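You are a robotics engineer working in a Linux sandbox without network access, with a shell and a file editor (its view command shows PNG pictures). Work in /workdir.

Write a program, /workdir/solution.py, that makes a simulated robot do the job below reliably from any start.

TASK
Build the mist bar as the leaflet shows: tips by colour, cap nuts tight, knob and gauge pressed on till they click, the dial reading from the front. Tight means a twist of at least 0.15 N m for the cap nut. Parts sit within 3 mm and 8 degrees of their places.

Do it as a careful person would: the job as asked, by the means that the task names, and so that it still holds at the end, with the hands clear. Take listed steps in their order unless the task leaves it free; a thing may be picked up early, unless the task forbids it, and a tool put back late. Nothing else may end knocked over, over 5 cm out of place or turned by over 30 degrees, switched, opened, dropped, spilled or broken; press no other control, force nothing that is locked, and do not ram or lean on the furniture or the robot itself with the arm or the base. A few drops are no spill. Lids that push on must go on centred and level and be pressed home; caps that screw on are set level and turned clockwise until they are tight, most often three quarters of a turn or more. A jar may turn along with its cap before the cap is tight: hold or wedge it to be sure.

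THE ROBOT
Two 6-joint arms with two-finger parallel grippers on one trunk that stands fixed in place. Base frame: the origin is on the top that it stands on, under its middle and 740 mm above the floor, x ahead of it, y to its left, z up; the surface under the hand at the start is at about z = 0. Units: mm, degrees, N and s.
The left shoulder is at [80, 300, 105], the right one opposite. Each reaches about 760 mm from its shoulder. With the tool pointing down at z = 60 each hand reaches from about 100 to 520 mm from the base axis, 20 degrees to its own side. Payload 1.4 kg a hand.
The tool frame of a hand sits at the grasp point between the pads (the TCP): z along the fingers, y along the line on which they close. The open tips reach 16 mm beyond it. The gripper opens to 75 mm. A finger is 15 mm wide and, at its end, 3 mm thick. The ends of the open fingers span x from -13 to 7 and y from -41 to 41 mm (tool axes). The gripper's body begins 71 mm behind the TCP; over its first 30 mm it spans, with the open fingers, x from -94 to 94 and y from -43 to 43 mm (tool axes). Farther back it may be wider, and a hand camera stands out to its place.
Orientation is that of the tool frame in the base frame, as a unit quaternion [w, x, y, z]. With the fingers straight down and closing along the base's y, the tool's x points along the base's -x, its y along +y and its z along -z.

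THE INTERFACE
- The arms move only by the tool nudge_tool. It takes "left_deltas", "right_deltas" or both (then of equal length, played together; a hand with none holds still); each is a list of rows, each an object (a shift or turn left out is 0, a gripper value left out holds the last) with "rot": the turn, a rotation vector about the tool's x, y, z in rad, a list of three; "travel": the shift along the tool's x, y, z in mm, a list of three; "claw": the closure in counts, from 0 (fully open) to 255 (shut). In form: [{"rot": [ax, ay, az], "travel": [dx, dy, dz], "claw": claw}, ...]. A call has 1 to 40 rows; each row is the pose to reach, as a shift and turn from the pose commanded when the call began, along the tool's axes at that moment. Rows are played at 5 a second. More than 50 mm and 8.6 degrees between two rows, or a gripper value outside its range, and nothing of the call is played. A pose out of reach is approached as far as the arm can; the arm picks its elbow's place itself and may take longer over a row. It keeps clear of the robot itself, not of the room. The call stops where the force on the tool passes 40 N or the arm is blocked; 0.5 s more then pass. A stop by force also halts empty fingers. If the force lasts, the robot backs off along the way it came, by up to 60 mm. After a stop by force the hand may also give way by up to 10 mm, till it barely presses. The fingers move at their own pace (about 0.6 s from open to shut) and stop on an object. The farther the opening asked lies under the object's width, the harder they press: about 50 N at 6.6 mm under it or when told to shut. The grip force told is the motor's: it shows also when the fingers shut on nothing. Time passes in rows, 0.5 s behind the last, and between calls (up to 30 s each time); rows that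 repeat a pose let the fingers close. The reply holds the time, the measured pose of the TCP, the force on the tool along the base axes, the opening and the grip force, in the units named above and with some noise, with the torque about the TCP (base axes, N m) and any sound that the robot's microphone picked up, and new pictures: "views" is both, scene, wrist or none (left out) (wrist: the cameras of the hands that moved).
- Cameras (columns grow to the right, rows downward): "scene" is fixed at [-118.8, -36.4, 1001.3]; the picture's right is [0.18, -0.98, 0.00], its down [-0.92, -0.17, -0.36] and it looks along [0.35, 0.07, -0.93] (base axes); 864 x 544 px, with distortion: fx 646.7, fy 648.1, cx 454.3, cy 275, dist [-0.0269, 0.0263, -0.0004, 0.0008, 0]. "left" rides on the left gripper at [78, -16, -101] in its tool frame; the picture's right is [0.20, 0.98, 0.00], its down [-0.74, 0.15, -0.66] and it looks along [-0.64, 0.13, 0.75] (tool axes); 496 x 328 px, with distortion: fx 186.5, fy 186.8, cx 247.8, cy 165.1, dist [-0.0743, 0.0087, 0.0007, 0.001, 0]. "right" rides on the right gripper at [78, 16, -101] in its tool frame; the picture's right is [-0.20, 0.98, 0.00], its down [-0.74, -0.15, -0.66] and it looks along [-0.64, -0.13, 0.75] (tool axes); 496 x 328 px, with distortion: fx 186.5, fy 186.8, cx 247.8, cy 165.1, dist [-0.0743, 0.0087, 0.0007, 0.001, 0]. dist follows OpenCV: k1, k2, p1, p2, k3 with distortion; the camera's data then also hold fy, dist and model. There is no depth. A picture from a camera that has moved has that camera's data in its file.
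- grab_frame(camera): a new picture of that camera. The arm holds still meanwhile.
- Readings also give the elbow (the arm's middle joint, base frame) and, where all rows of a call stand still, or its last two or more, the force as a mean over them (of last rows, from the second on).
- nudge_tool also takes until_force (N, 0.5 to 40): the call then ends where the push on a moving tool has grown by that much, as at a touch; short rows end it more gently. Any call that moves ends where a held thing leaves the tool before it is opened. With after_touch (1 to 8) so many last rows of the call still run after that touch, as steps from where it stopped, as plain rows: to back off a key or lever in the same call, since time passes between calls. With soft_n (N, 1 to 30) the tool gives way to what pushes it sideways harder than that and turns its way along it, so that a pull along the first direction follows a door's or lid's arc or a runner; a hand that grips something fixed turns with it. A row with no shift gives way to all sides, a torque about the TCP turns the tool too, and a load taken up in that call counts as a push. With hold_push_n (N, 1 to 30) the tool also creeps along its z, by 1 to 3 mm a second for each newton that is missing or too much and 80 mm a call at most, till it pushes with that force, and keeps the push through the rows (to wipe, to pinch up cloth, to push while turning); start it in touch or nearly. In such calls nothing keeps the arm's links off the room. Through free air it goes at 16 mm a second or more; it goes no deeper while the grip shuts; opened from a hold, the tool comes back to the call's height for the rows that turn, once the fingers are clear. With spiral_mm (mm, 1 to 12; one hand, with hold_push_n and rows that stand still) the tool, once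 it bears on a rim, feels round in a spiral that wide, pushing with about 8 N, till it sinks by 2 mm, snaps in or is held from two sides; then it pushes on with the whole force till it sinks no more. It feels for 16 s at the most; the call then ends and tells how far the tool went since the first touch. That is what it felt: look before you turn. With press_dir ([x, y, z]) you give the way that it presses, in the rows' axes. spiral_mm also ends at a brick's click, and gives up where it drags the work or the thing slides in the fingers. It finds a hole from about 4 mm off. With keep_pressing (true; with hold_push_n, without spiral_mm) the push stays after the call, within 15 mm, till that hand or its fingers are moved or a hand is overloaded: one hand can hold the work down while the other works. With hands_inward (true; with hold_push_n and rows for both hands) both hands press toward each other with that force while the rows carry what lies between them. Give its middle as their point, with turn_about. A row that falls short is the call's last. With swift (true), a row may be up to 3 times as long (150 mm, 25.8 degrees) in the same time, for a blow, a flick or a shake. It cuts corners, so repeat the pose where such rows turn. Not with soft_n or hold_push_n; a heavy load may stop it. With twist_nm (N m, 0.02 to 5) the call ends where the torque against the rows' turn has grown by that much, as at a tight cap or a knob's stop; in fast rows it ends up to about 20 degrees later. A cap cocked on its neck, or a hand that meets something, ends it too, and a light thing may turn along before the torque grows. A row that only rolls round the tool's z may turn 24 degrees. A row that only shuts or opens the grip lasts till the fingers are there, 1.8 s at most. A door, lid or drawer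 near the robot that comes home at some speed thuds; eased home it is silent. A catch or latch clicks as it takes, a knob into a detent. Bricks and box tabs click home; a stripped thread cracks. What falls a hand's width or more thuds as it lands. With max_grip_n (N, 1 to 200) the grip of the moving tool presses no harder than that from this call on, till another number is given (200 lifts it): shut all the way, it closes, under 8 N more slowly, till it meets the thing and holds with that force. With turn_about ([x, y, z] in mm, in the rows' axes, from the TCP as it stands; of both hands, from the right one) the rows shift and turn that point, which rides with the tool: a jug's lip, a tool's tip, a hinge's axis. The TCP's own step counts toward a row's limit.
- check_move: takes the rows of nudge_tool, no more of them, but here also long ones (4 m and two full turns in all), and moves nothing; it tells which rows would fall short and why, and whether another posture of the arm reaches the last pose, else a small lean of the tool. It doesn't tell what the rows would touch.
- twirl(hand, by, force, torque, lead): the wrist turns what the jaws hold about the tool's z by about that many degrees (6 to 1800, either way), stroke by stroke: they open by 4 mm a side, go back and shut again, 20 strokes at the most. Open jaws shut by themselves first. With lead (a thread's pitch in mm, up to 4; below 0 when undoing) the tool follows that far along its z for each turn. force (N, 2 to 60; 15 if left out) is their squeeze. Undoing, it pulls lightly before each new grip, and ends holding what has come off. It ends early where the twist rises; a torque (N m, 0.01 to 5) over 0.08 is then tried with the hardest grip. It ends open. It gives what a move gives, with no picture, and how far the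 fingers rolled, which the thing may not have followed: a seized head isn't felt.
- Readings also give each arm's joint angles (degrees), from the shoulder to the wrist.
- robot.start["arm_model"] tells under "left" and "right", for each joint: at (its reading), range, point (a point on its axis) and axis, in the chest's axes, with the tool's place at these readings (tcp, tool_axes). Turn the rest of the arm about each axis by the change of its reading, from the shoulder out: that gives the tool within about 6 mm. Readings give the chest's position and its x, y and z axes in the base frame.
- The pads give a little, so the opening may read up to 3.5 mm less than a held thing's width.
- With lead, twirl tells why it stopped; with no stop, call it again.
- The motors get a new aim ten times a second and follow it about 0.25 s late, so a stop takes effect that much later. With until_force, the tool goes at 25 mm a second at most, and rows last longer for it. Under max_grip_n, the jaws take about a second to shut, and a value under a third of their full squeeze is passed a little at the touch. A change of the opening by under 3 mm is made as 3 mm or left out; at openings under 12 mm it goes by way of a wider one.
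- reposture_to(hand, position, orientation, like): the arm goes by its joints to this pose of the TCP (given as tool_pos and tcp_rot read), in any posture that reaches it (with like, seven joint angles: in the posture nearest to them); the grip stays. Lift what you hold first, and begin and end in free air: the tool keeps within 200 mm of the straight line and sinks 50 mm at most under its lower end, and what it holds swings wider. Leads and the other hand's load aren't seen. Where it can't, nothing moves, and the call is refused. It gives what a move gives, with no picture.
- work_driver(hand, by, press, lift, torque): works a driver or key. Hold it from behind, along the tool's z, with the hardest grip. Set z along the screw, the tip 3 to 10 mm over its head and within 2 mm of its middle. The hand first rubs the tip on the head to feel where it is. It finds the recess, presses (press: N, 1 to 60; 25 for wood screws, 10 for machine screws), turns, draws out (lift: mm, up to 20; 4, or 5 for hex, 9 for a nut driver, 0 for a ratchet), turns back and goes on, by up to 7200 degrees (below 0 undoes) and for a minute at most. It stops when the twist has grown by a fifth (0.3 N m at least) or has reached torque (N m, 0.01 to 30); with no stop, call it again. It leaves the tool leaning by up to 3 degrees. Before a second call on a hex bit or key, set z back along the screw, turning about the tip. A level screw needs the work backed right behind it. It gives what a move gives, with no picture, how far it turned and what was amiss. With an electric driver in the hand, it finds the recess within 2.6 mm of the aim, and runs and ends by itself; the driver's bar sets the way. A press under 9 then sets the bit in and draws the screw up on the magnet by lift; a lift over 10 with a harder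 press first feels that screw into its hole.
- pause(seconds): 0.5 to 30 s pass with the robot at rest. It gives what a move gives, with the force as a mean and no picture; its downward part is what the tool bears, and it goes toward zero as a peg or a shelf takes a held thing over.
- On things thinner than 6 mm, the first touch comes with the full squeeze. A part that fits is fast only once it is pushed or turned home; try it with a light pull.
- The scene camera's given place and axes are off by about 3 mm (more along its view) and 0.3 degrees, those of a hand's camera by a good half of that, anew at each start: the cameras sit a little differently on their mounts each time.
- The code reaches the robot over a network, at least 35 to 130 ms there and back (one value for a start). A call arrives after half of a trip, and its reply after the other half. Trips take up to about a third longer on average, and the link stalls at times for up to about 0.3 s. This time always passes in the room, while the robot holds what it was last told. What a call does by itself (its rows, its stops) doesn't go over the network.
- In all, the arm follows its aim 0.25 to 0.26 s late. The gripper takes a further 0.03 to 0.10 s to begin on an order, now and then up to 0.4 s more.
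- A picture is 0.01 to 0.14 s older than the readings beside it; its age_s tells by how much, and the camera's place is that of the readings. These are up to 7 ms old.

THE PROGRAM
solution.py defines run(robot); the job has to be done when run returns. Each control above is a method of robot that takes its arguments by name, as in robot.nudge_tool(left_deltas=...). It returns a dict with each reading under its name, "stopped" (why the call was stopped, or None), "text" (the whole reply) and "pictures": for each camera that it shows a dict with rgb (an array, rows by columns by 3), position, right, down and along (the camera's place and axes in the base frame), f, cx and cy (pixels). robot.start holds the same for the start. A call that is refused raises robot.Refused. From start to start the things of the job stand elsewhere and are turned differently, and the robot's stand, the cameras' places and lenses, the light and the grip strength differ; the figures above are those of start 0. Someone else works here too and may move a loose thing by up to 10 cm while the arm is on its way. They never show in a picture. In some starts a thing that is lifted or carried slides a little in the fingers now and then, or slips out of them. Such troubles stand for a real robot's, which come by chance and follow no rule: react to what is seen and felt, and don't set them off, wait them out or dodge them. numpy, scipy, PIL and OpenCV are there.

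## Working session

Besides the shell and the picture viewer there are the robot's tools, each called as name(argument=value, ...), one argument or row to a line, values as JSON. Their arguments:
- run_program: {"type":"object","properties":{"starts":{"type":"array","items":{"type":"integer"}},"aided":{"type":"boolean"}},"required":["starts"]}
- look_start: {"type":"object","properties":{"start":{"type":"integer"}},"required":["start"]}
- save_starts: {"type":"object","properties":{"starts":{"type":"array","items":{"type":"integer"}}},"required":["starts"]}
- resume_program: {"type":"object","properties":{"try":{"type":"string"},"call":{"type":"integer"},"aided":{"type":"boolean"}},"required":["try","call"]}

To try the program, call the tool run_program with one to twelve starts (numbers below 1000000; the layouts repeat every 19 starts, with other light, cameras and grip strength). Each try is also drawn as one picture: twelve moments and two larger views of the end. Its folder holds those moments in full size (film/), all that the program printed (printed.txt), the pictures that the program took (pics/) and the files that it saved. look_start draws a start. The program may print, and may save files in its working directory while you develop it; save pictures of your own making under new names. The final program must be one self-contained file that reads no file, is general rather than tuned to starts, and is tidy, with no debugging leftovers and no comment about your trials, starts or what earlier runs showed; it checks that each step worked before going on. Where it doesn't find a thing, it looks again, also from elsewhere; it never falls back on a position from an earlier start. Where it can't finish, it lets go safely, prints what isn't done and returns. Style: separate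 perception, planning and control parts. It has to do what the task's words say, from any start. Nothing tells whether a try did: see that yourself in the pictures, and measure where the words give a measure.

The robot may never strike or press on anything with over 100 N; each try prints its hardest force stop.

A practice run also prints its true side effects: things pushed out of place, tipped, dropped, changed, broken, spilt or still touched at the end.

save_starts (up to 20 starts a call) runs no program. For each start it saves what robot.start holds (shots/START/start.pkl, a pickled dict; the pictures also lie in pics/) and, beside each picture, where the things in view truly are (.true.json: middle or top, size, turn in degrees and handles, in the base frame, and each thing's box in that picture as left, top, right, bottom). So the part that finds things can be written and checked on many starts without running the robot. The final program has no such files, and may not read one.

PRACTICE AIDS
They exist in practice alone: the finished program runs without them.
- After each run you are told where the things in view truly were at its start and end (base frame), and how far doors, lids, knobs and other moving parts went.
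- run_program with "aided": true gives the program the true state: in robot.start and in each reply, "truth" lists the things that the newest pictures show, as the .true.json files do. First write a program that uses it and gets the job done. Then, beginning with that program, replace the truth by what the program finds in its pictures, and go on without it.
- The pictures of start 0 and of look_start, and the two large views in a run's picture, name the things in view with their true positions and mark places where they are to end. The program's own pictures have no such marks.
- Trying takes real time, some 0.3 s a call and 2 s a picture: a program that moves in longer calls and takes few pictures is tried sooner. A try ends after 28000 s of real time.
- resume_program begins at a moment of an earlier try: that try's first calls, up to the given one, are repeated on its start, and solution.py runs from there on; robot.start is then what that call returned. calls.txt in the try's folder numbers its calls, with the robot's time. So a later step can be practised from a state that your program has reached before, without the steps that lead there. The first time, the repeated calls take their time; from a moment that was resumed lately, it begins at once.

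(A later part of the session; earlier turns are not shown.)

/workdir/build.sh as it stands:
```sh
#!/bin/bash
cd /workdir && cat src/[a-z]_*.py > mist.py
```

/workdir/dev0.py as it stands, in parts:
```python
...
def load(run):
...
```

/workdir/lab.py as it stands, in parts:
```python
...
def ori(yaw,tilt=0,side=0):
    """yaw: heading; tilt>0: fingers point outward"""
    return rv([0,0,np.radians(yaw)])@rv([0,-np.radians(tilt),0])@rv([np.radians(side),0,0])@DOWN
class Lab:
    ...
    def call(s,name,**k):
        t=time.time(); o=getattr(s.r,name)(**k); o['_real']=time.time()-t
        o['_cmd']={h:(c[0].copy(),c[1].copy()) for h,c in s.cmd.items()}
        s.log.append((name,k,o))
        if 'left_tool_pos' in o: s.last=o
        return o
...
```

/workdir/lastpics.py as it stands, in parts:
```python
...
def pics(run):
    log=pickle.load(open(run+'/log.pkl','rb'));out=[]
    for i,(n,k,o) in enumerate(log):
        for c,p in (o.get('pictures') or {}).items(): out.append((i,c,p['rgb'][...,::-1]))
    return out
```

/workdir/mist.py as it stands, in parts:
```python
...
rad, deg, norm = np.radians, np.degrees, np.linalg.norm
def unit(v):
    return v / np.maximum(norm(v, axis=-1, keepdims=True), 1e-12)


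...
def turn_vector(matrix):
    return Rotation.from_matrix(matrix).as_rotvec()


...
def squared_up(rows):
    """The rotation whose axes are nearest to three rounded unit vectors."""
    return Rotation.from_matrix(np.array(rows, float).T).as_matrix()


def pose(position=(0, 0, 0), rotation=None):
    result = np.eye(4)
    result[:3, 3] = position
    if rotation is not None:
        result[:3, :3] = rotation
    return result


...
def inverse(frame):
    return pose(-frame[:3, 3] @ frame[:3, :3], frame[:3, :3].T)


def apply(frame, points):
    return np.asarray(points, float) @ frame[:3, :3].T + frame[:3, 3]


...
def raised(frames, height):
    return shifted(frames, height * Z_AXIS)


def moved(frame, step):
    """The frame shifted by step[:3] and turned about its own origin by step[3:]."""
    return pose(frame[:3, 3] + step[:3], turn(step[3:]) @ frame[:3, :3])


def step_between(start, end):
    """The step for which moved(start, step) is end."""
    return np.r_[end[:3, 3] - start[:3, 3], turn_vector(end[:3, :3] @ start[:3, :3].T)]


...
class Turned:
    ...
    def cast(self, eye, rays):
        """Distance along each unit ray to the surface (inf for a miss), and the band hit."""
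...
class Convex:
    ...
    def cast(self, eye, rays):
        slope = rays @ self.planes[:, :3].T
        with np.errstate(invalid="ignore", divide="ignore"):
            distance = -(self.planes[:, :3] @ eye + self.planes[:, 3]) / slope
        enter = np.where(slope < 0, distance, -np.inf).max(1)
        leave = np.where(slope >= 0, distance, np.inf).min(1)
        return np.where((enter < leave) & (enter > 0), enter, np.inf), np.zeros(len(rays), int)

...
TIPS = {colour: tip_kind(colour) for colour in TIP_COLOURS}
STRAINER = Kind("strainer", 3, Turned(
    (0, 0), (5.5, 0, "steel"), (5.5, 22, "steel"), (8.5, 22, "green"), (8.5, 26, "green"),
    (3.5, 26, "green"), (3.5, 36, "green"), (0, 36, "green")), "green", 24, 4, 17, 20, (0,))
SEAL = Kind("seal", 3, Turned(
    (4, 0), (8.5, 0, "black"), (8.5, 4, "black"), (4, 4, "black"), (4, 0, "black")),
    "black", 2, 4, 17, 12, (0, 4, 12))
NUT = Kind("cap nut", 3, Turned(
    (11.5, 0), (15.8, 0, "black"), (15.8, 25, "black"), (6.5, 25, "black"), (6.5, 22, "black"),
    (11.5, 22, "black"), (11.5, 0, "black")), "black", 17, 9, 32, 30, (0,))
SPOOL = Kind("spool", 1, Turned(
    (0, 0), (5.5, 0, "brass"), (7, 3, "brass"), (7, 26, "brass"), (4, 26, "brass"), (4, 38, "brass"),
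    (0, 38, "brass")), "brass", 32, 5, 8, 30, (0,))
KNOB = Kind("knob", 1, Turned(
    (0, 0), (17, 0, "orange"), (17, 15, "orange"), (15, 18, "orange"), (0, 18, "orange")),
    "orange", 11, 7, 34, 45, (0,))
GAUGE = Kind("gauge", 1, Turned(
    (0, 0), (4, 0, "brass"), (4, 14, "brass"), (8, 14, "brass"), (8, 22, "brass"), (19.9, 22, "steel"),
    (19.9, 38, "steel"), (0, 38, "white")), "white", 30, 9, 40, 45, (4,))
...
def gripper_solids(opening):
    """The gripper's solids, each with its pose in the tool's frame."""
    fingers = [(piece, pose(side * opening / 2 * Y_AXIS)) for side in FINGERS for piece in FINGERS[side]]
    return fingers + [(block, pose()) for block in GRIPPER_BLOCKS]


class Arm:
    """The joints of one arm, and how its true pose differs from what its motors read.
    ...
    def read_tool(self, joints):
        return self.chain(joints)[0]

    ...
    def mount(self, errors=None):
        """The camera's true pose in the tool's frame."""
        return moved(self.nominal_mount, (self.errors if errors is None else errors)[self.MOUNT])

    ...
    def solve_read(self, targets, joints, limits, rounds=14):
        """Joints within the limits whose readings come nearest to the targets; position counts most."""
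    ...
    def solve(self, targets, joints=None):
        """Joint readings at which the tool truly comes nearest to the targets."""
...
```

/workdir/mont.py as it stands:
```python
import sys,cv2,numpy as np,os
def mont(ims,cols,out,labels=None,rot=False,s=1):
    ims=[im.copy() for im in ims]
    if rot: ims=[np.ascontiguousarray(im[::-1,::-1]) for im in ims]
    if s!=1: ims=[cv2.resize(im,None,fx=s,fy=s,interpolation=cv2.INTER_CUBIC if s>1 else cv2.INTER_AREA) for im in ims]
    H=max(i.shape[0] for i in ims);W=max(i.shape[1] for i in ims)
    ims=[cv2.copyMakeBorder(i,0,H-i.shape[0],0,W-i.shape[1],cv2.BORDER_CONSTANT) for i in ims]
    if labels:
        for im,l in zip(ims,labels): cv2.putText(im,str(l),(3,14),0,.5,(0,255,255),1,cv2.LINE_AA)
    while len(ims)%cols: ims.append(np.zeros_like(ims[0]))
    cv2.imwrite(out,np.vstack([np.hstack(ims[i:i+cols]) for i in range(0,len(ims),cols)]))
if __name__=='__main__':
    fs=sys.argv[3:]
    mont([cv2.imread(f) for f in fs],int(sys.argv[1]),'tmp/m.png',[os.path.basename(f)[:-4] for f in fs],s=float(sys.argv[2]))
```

```bash
cd /workdir && cat > src/c_pictures.py <<'EOF'


# =============================================================================
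# Perception: pictures, colours and outlines
# =============================================================================

# Colours as log(red / green), log(blue / green) and log brightness, each relative to the table's.
PALETTE = [
    ("table", 0.0, 0.0, 0.0), ("table", 0.0, 0.0, -0.5),
    ("grey", 0.31, 0.21, 0.39), ("grey", 0.31, 0.21, 0.15), ("white", 0.34, 0.15, 0.7),
    ("black", 0.32, 0.19, -0.5), ("black", 0.25, 0.14, -1.2), ("steel", 0.17, 0.09, -0.15),
    ("green", -0.4, -0.36, -0.25), ("orange", 0.9, -0.62, 0.0), ("orange", 0.9, -0.62, -0.7),
    ("red", 1.25, 0.1, -0.35), ("blue", -0.1, 0.75, -0.25), ("yellow", 0.48, -1.15, 0.1),
    ("brass", 0.52, -0.62, -0.1), ("brass", 0.45, -0.7, -0.9), ("brass", 0.15, -0.8, -0.7)]
COLOURS = list(dict.fromkeys(entry[0] for entry in PALETTE))
BRIGHTNESS_WEIGHT = 0.4
# How much a pixel of another colour still speaks for a material.
LOOK_ALIKES = {"yellow": {"brass": 0.7}, "brass": {"yellow": 0.8, "black": 0.3, "steel": 0.2, "orange": 0.4},
               "steel": {"grey": 0.8, "black": 0.6, "white": 0.5, "table": 0.3}, "white": {"grey": 0.3, "steel": 0.2},
               "black": {"steel": 0.3}, "orange": {"brass": 0.4}}


@lru_cache(maxsize=None)
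def credit_for(material):
    """For each colour, how well it fits a material, from 0 to 1."""
    return np.array([1.0 if colour == material else LOOK_ALIKES.get(material, {}).get(colour, 0.0)
                     for colour in COLOURS], "f4")


class Lens:
    """Maps between points in a camera's frame and its pixels."""

    def __init__(self, data):
        self.focal = np.array([data["f"], data["fy"]])
        self.centre = np.array([data["cx"], data["cy"]])
        self.distortion = np.array(data["dist"], float)
        self.height, self.width = data["rgb"].shape[:2]
        matrix = np.array([[data["f"], 0, data["cx"]], [0, data["fy"], data["cy"]], [0, 0, 1]])
        grid = np.mgrid[:self.height, :self.width][::-1].reshape(2, -1).T.astype(float)
        plane = cv2.undistortPoints(grid[:, None], matrix, self.distortion)[:, 0]
        self.rays = unit(np.c_[plane, np.ones(len(plane))]).reshape(self.height, self.width, 3)

    def pixels(self, points):
        depth = np.maximum(points[..., 2], 1e-3)
        x, y = points[..., 0] / depth, points[..., 1] / depth
        k1, k2, p1, p2, k3 = self.distortion
        square = np.minimum(x * x + y * y, 6.0)
        gain = 1 + square * (k1 + square * (k2 + square * k3))
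        bent = np.stack([x * gain + 2 * p1 * x * y + p2 * (square + 2 * x * x),
                         y * gain + 2 * p2 * x * y + p1 * (square + 2 * y * y)], -1)
        return bent.clip(-9, 9) * self.focal + self.centre

    def ray(self, pixel):
        return unit(np.array([ndimage.map_coordinates(self.rays[..., i], np.c_[pixel[::-1]], order=1, mode="nearest")[0]
                              for i in range(3)]))

    def shows(self, pixels, margin=0):
        return ((pixels >= margin) & (pixels <= np.array([self.width, self.height]) - 1 - margin)).all(-1)


class Picture:
    """A hand camera's picture. Its pose follows the arm's newest calibration."""

    def __init__(self, rgb, lens, arm, joints, opening):
        self.rgb, self.lens, self.arm, self.joints, self.opening = rgb, lens, arm, joints, opening
        self.play = np.zeros(6)
        self.place()

    def place(self):
        self.tool = self.arm.tool(self.joints + self.play)
        self.camera = self.tool @ self.arm.mount()
        self.eye = self.camera[:3, 3]

    def pixels(self, points):
        return self.lens.pixels((np.asarray(points, float) - self.eye) @ self.camera[:3, :3])

    def ray(self, pixel):
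        return self.camera[:3, :3] @ self.lens.ray(pixel)

    def at_height(self, pixel, height):
        """The point at that height which the pixel shows."""
        ray = self.ray(pixel)
        return self.eye + ray * (height - self.eye[2]) / min(ray[2], -0.05)

    def mm_per_pixel(self, point):
        return norm(point - self.eye) / self.lens.focal[0]

    def gripper(self):
        return [(solid, self.tool @ frame) for solid, frame in gripper_solids(self.opening)]

    @cached_property
    def table_colour(self):
        sample = self.rgb[::3, ::3].reshape(-1, 3).astype("f4")
        greenish = (sample[:, 1] > 1.15 * sample[:, 0]) & (sample[:, 1] > 1.03 * sample[:, 2]) & (sample[:, 1] > 40)
        rough = np.median(sample[greenish], 0) if greenish.sum() > 50 else np.array([80, 112, 92], "f4")
        return rough.astype("f4")

    @cached_property
    def colours(self):
        """The index in COLOURS of each pixel."""
        logs = np.log((cv2.GaussianBlur(self.rgb.astype("f4"), (0, 0), 0.6) + 4) / (self.table_colour + 4))
        features = logs @ np.array([[1, -1, 0], [0, -1, 1], [BRIGHTNESS_WEIGHT / 3] * 3], "f4").T
        samples = np.array([entry[1:] for entry in PALETTE], "f4") * (1, 1, BRIGHTNESS_WEIGHT)
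        nearest = (features @ samples.T - (samples ** 2).sum(1) / 2).argmax(-1)
        return np.array([COLOURS.index(entry[0]) for entry in PALETTE], "u1")[nearest]


@lru_cache(maxsize=12)
def smoothed(picture):
    """The picture at a standard brightness, and the products of its gradients."""
    image = cv2.GaussianBlur(picture.rgb.astype("f4"), (0, 0), 0.6) * (110 / picture.table_colour[1])
    across, down = cv2.Sobel(image, cv2.CV_32F, 1, 0) / 8, cv2.Sobel(image, cv2.CV_32F, 0, 1) / 8
    return image, np.dstack([(across * across).sum(2), (across * down).sum(2), (down * down).sum(2)])


def nearest_hit(eye, rays, solids):
    """Distance along each ray to the first of some solids, each given with its pose."""
    nearest = np.full(len(rays), np.inf)
    for solid, frame in solids:
        towards = apply(frame, solid.middle) - eye
        near = np.flatnonzero(towards @ towards - np.maximum(rays @ towards, 0) ** 2 < solid.bound ** 2)
        if len(near):
            distance, _ = solid.cast(apply(inverse(frame), eye), rays[near] @ frame[:3, :3])
            nearest[near] = np.minimum(nearest[near], distance)
    return nearest


@dataclass
class Outline:
    """The visible edges of a solid at some pose, as a picture should show them."""
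    points: np.ndarray    # in the solid's frame
    pixels: np.ndarray
    normals: np.ndarray
    share: float          # of the edges that nothing else hides


def outline_of(picture, solid, frame, others):
    gap = 1.5 * picture.mm_per_pixel(apply(frame, solid.middle))
    points, tangents = solid.edges(apply(inverse(frame), picture.eye), gap)
    placed = apply(frame, points)
    rays, distances = unit(placed - picture.eye), norm(placed - picture.eye, axis=1)
    pixels = picture.pixels(placed)
    along = unit(picture.pixels(apply(frame, points + 0.01 * tangents)) - pixels)
    own = nearest_hit(picture.eye, rays, [(solid, frame)]) > distances - 1.0
    clear = own & picture.lens.shows(pixels, 5)
    for side in (-1, 1):
        beside = unit(rays + side * 1.2 / picture.lens.focal[0] * picture.camera[:3, 0])
        clear &= nearest_hit(picture.eye, beside, others) > distances - 1.5
    return Outline(points[clear], pixels[clear], along[clear, ::-1] * (1, -1), clear.sum() / max(own.sum(), 1))


def edge_scores(picture, outline, reach):
    """For each whole-pixel shift up to `reach`, how well the picture's edges follow the outline (-1 to 1)."""
    shifts = np.arange(-reach, reach + 1)
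    columns, rows = outline.pixels.round().astype(int).T
    products = smoothed(picture)[1][(rows[:, None, None] + shifts[:, None]).clip(0, picture.lens.height - 1),
                                    (columns[:, None, None] + shifts).clip(0, picture.lens.width - 1)]
    x, y = outline.normals.T
    across = np.einsum("nijk,nk->nij", products, np.c_[x * x, 2 * x * y, y * y].astype("f4"))
    whole = products[..., 0] + products[..., 2]
    return ((2 * across - whole) / (whole + 50)).mean(0)


def edge_offsets(picture, pixels, normals, reach=1.5):
    """How far along its normal the picture's edge lies from each pixel, and how distinct it is (0 to 1)."""
    steps = np.arange(-reach - 1, reach + 1.01, 0.5)
    lines = pixels[:, None] + steps[:, None] * normals[:, None]
    along = 0.6 * normals[:, None, ::-1] * (1, -1)
    profiles = sum(cv2.remap(smoothed(picture)[0], (lines + side * along).astype("f4"), None, cv2.INTER_CUBIC)
                   for side in (-1, 1)) / 2
    slopes = norm(profiles[:, 2:] - profiles[:, :-2], axis=2)
    before, here, after = slopes[:, :-2], slopes[:, 1:-1], slopes[:, 2:]
    merit = np.sqrt(here) * ((here >= before) & (here >= after)) * np.exp(-0.75 * (steps[2:-2] / reach) ** 2)
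    best = np.arange(len(pixels)), merit.argmax(1)
    between = 0.25 * (before - after)[best] / np.minimum((before - 2 * here + after)[best], -1e-6)
    weights = ((here[best] - 4) / 14).clip(0, 1) * (merit[best] > 0)
    return steps[2:-2][best[1]] + between.clip(-0.25, 0.25), weights


def colour_scores(picture, shape, frame, others, reach):
    """For each whole-pixel shift up to `reach`, how well the colours fit a part at that pose (up to 1)."""
    middle = apply(frame, shape.middle)
    size = int(1.5 * shape.bound / picture.mm_per_pixel(middle)) + 4
    column, row = picture.pixels(middle).round().astype(int)
    rows, columns = (np.arange(at - size - reach, at + size + reach + 1).clip(0, count - 1)
                     for at, count in ((row, picture.lens.height), (column, picture.lens.width)))
    inner = np.ix_(rows[reach:len(rows) - reach], columns[reach:len(columns) - reach])
    rays = picture.lens.rays[inner].reshape(-1, 3) @ picture.camera[:3, :3].T
    distance, bands = shape.cast(apply(inverse(frame), picture.eye), rays @ frame[:3, :3])
    square = (2 * size + 1,) * 2
    inside = np.isfinite(distance).reshape(square)
    behind = np.where(np.isfinite(distance), distance - 1.5, norm(middle - picture.eye) + shape.bound)
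    free = (nearest_hit(picture.eye, rays, others) > behind).reshape(square)
    shown, seen = inside & free, picture.colours[np.ix_(rows, columns)]
    scores = np.zeros((2 * reach + 1,) * 2, "f4")
    for material in set(shape.materials):
        mine = (np.array(shape.materials)[bands] == material).reshape(square) & shown
        weights = mine.astype("f4")
        if material != "steel":
            weights -= 0.8 * (ndimage.binary_dilation(mine, iterations=4) & free
                              & ~ndimage.binary_dilation(inside))
        scores += cv2.matchTemplate(credit_for(material)[seen], weights, cv2.TM_CCORR)
    return scores / max(shown.sum(), 1)


@dataclass
class Sighting:
    """Where a picture shows the middle of a solid."""
    picture: Picture
    pixel: np.ndarray
    precision: np.ndarray   # inverse covariance of the pixel
    edge_score: float
    colour_score: float
    share: float

    @property
    def score(self):
        return self.edge_score + self.colour_score


def sight(picture, solid, frame, others, reach):
    """Looks for a solid up to `reach` pixels from where it should be; None if too little of it is in view."""
    if not picture.lens.shows(picture.pixels(apply(frame, solid.middle)), 6):
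        return None
    outline = outline_of(picture, solid, frame, others)
    if outline.share < 0.3 or len(outline.pixels) < 10:
        return None
    edges = edge_scores(picture, outline, reach)
    colours = colour_scores(picture, solid, frame, others, reach) if isinstance(solid, Turned) else 0 * edges
    best = np.unravel_index((edges + colours).argmax(), edges.shape)
    shift = np.array(best[::-1], float) - reach
    for _ in range(2):
        offsets, weights = edge_offsets(picture, outline.pixels + shift, outline.normals)
        step = np.zeros(2)
        for _ in range(4):
            trust = weights / (1 + ((offsets - outline.normals @ step) / 0.7) ** 2)
            information = outline.normals.T @ (trust[:, None] * outline.normals) + np.eye(2)
            step = np.linalg.solve(information, outline.normals.T @ (trust * offsets))
        shift += step
    precision = np.linalg.inv(0.5 * np.linalg.inv(information) + 0.12 ** 2 * np.eye(2))
    return Sighting(picture, picture.pixels(apply(frame, solid.middle)) + shift, precision,
                    float(edges[best]), float(colours[best]), outline.share)
EOF
cat > src/g_control.py <<'EOF'


# =============================================================================
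# Control: moving one hand
# =============================================================================

FULL_OPENING = 75.0
ROWS_PER_CALL = 20
JOINT_LAG = rad([0.12, 0.25, 0.22, 0.22, 0.2, 0.18])  # by which friction keeps each joint behind its aim


class Hand:
    """One arm with its gripper and camera. All poses given to it are true poses."""

    def __init__(self, robot, side):
        self.robot, self.side = robot, side
        start, view = robot.start, robot.start["pictures"][side]
        self.arm = Arm(start["arm_model"][side], pose(start["chest position"], squared_up(start["chest axes"])), None)
        self.arm.nominal_mount = inverse(self.arm.home_tool) @ self.read_camera(view)
        self.lens = Lens(view)
        self.take_in(start)
        self.aim = self.joints

    @staticmethod
    def read_camera(view):
        return pose(view["position"], squared_up([view["right"], view["down"], view["along"]]))

    def take_in(self, reply):
        """Updates the hand's state from a reply."""
        w, x, y, z = reply[self.side + "_tcp_rot"]
        reading = pose(reply[self.side + "_tool_pos"], Rotation.from_quat([x, y, z, w]).as_matrix())
        view = (reply.get("pictures") or {}).get(self.side)
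        if view:
            reading[:3, :3] = (self.read_camera(view) @ inverse(self.arm.nominal_mount))[:3, :3]
        joints = rad(reply[self.side + "_joint angles"])[self.arm.real]
        self.joints = self.arm.solve_read(reading, joints, (joints - 0.1, joints + 0.1), 3)
        self.opening = reply[self.side + "_width"]
        self.reply = reply
        self.picture = Picture(view["rgb"], self.lens, self.arm, self.joints, self.opening) if view else None

    @property
    def tool(self):
        return self.arm.tool(self.joints)

    def play(self, path, opening=None, look=False, **options):
        """Sends the aim along a path of joint readings, one row each. Tells whether all rows were played."""
        for first in range(0, len(path), ROWS_PER_CALL):
            piece = np.array(path[first:first + ROWS_PER_CALL])
            steps = inverse(self.arm.read_tool(self.aim)) @ self.arm.read_tool(piece)
            rows = [{"travel": step[:3, 3].tolist(), "rot": turn_vector(step[:3, :3]).tolist()} for step in steps]
            if opening is not None:
                for row in rows:
                    row["claw"] = int(round(255 * np.clip(1 - opening / FULL_OPENING, 0, 1)))
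            views = "wrist" if look and first + ROWS_PER_CALL >= len(path) else "none"
            self.take_in(self.robot.nudge_tool(**{self.side + "_deltas": rows}, views=views, **options))
            self.aim = piece[-1]
            if self.reply["stopped"] or "hold_push_n" in options:
                self.aim = self.joints
            if self.reply["stopped"]:
                return False
        return True

    def hold(self, rows=1, **options):
        return self.play([self.aim] * rows, **options)

    def look(self):
        """A picture from where the hand is now."""
        if self.picture is None:
            self.hold(look=True)
        return self.picture

    def follow(self, waypoints, speed=150.0, **options):
        """Goes smoothly through closely spaced joint readings, at most at `speed` mm a second."""
        waypoints = np.vstack([self.aim, waypoints])
        tools = self.arm.read_tool(waypoints)
        turns = Rotation.from_matrix(tools[1:, :3, :3] @ np.swapaxes(tools[:-1, :3, :3], 1, 2)).magnitude()
        rows = np.maximum(norm(np.diff(tools[:, :3, 3], axis=0), axis=1) / (0.2 * speed), turns / rad(7))
        progress = np.r_[0, np.cumsum(rows + 1e-9)]
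        pace = np.minimum(1, 0.4 + 0.3 * np.arange(500))
        paces = next(paces for paces in (np.minimum(pace[:count], pace[:count][::-1]) for count in range(1, 500))
                     if paces.sum() >= progress[-1])
        marks = np.cumsum(paces) / paces.sum() * progress[-1]
        path = np.stack([np.interp(marks, progress, joint) for joint in waypoints.T], -1)
        return self.play(list(path) + [path[-1]] * options.get("look", False), **options)

    def aim_for(self, joints):
        """The aim that should bring the joints to rest at these readings, given their friction."""
        way = joints - self.joints
        lag = self.aim - self.joints
        lag = np.sign(way) * np.clip(np.sign(way) * lag, 0.5 * JOINT_LAG, 3 * JOINT_LAG)
        lag = np.where(np.abs(way) > rad(0.7), np.sign(way) * JOINT_LAG, lag)
        aim = np.where(np.abs(way) > rad(0.04), joints + lag, self.aim)
        return aim.clip(*self.arm.limits)

    def glide(self, target, speed=60.0, **options):
        """Moves the tool along a straight line."""
        start = self.tool
        step = step_between(start, target)
        shares = np.linspace(0, 1, 2 + int(norm(step[:3]) / 8 + norm(step[3:]) / 0.1))[1:]
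        path = self.arm.solve(np.array([moved(start, share * step) for share in shares]),
                              np.tile(self.joints, (len(shares), 1)))
        return self.follow(path + self.aim_for(path[-1]) - path[-1], speed, **options)

    def swing(self, joints, **options):
        """Goes to other joint readings by the joints, with the TCP's height changing evenly."""
        shares = np.linspace(0, 1, 25)[1:, None]
        path = self.joints + shares * (joints - self.joints)
        tools = self.arm.tool(path)
        tools[:, 2, 3] = self.tool[2, 3] + shares[:, 0] * (tools[-1, 2, 3] - self.tool[2, 3])
        return self.follow(self.arm.solve(tools, path), **options)
EOF
./build.sh; cat > solution.py <<'EOF'
import sys,pickle
sys.path.insert(0,'/workdir')
from mist import *
from lab import ori
np.set_printoptions(precision=2,suppress=True,linewidth=170)
def run(robot):
    h=Hand(robot,'left');rng=np.random.default_rng(0);N=[];first=[]
    T=pose((330,40,110),ori(-40));h.swing(h.arm.solve(T),opening=0)
    for trial in range(25):
        T=pose(np.array([330,40,100])+rng.normal(0,[15,15,4]),ori(-40+rng.normal(0,3)))
        h.glide(raised(T,15));errs=[]
        for i in range(10):
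            TT=T.copy()
            if i and abs(h.tool[2,3]-T[2,3])<1.5: TT[2,3]=h.tool[2,3];TT[:3,:3]=h.tool[:3,:3]
            h.glide(TT);e=h.tool[:3,3]-T[:3,3];errs.append(norm(e[:2]))
            if i==0: first.append(e)
            if errs[-1]<.45: break
        N.append(len(errs))
        if trial<6: print(np.array(errs),e)
    print(N,np.mean(first,0),np.std(first,0))
EOF
```

```text
(no output)
```

run_program(
  starts=[1],
)

```text
start 1: the program ran to its end; ended at 138 s after 134 calls; force stops 0; side effects: none; picture: runs/008_start1/film.png
truly, at the start (base frame, mm): green strainer middle [434.0, 304.0, 18.0], turned -176.0 degrees; black seal middle [232.0, 195.0, 14.0], turned -90.0 degrees; red spray tip middle [319.0, -376.0, 13.0], turned -111.0 degrees; green strainer middle [109.0, 73.0, 18.0], turned -130.0 degrees; black seal middle [232.0, 140.0, 14.0], turned -90.0 degrees; yellow spray tip middle [138.0, -48.0, 9.0], turned 26.0 degrees; green strainer middle [429.0, 164.0, 18.0], turned 99.0 degrees; black seal middle [232.0, 85.0, 14.0], turned -90.0 degrees; blue spray tip middle [338.0, -324.0, 13.0], turned -111.0 degrees; brass valve spool middle [407.0, 92.0, 19.0], turned 137.0 degrees; cap nut middle [218.0, -3.0, 13.0], turned -151.0 degrees; cap nut middle [195.0, -59.0, 13.0], turned -86.0 degrees; orange valve knob middle [367.0, 204.0, 9.0], turned 110.0 degrees; pressure gauge middle [380.0, -383.0, 23.0], turned -111.0 degrees; tip board middle [368.0, -335.0, 7.0], turned -111.0 degrees; strainer board middle [258.0, 140.0, 9.0], turned -90.0 degrees
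truly, at the end (base frame, mm): green strainer middle [434.0, 304.0, 18.0], turned -176.0 degrees; black seal middle [232.0, 195.0, 14.0], turned -90.0 degrees; red spray tip middle [319.0, -376.0, 13.0], turned -111.0 degrees; green strainer middle [109.0, 73.0, 18.0], turned -130.0 degrees; black seal middle [232.0, 140.0, 14.0], turned -90.0 degrees; yellow spray tip middle [138.0, -48.0, 9.0], turned 26.0 degrees; green strainer middle [429.0, 164.0, 18.0], turned 99.0 degrees; black seal middle [232.0, 85.0, 14.0], turned -90.0 degrees; blue spray tip middle [338.0, -324.0, 13.0], turned -111.0 degrees; brass valve spool middle [407.0, 92.0, 19.0], turned 137.0 degrees; cap nut middle [218.0, -3.0, 13.0], turned -151.0 degrees; cap nut middle [195.0, -59.0, 13.0], turned -86.0 degrees; orange valve knob middle [367.0, 204.0, 9.0], turned 110.0 degrees; pressure gauge middle [380.0, -383.0, 23.0], turned -111.0 degrees; tip board middle [368.0, -335.0, 7.0], turned -111.0 degrees; strainer board middle [258.0, 140.0, 9.0], turned -90.0 degrees
[0.28] [-0.12  0.26 -1.11]
[0.23] [0.02 0.23 0.43]
[1.03 1.01 1.85 1.03 1.2  1.29 0.3 ] [-0.01 -0.3   0.22]
[1.12 0.8  1.55 0.9  1.03 0.9  0.39] [0.39 0.02 1.68]
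[1.73 0.75 0.67 1.15 0.58 0.58 0.58 0.58 0.58 0.58] [ 0.54 -0.22  0.45]
[0.91 2.93 0.48 0.17] [0.16 0.05 0.87]
[1, 1, 7, 7, 10, 4, 4, 4, 4, 1, 3, 1, 5, 3, 10, 4, 2, 6, 3, 10, 1, 3, 1, 3, 10] [-0.12  0.11 -0.12] [0.75 0.7  2.03]
```

```bash
cd /workdir && cat > devkit.py <<'EOF'
"""development only: recording wrapper, replay helpers, drawing"""
import pickle,os,time,glob
import numpy as np,cv2
import mist
from mist import *
from mont import mont
np.set_printoptions(precision=2,suppress=True,linewidth=190)
class Rec:
    def __init__(s,robot): s.r=robot;s.start=robot.start;s.log=[('start',{},robot.start)];s.Refused=robot.Refused
    def __getattr__(s,name):
        def f(**k):
            o=getattr(s.r,name)(**k);s.log.append((name,{a:b for a,b in k.items() if 'deltas' not in a}|{'hand':k.get('hand') or ('left' if 'left_deltas' in k else 'right')},o));return o
        return f
    def save(s,name='log.pkl'): pickle.dump(s.log,open(name,'wb'))
    def truth(s): return merged_truth(s.log)
NAME={'green strainer':STRAINER,'black seal':SEAL,'cap nut':NUT,'brass valve spool':SPOOL,'orange valve knob':KNOB,'pressure gauge':GAUGE,**{c+' spray tip':TIPS[c] for c in TIPS}}
def merged_truth(log):
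    T=[]
    for n,k,o in log:
        for t in o.get('truth') or []:
            T=[u for u in T if not(u['name']==t['name'] and (norm(np.array(u['centre'])-t['centre'])<8 or t['name'] not in('green strainer','black seal','cap nut')))]+[t]
    return T
class Fake:
    def __init__(s,start): s.start=start
def replay(path):
    log=pickle.load(open(path,'rb'));hands={h:Hand(Fake(log[0][2]),h) for h in('left','right')};pics=[]
    for h in hands.values(): h.picture.side=h.side;h.picture.call=0;pics.append(h.picture)
    for i,(n,k,o) in enumerate(log[1:],1):
        if 'left_tool_pos' in o:
            h=hands[k['hand']];h.take_in(o)
            if h.picture: h.picture.side=h.side;h.picture.call=i;pics.append(h.picture)
    return log,hands,pics
def draw(p,items,s=3,around=None,size=40,flip=True):
    im=cv2.resize(np.clip(p.rgb[...,::-1]*(125/p.table_colour[1]),0,255).astype('u1'),None,fx=s,fy=s,interpolation=cv2.INTER_CUBIC)
    for solid,T in items:
        if not p.lens.shows(p.pixels(apply(T,solid.middle)),-30): continue
        for u in outline_of(p,solid,T,[]).pixels: cv2.circle(im,tuple(int(v) for v in np.round(((u+.5)*s-.5)*8)),4,(255,0,255),-1,cv2.LINE_AA,3)
    if around is not None:
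        c=p.pixels(around).round().astype(int).clip(size,[495-size,327-size]);im=im[(c[1]-size)*s:(c[1]+size)*s,(c[0]-size)*s:(c[0]+size)*s]
    return im[::-1,::-1] if flip else im
EOF
cat > solution.py <<'EOF'
import sys
sys.path.insert(0,'/workdir')
from devkit import *
from lab import ori
VIEWS=[(260,300,135,0,0),(330,330,135,15,0),(320,480,130,10,10),(240,490,135,70,0),(170,420,125,100,0),(340,190,130,-85,-8),(340,110,130,0,0),(290,-10,125,35,8),(320,0,120,-30,10),(200,0,130,-90,0),(200,150,135,-100,0),(230,120,135,0,0)]
def run(robot):
    r=Rec(robot)
    H={s:Hand(r,s) for s in('left','right')}
    for s,sg in(('left',1),('right',-1)):
        h=H[s]
        for i,(x,y,z,yaw,t) in enumerate(VIEWS):
            T=pose((x,sg*y,z),ori(sg*yaw,t));q=h.arm.solve(T)
            h.swing(q,opening=75 if i==0 else 20 if i==1 else 0,look=True,speed=200)
            e=step_between(T,h.tool)
            if norm(e[:3])>6 or norm(e[3:])>.06 or h.reply['stopped']: print(s,i,e[:3],deg(e[3:]),h.reply['stopped'])
        h.swing(h.arm.solve(pose((240,sg*480,130),ori(sg*45))),speed=200)
    r.save()
EOF
```

```text
(no output)
```

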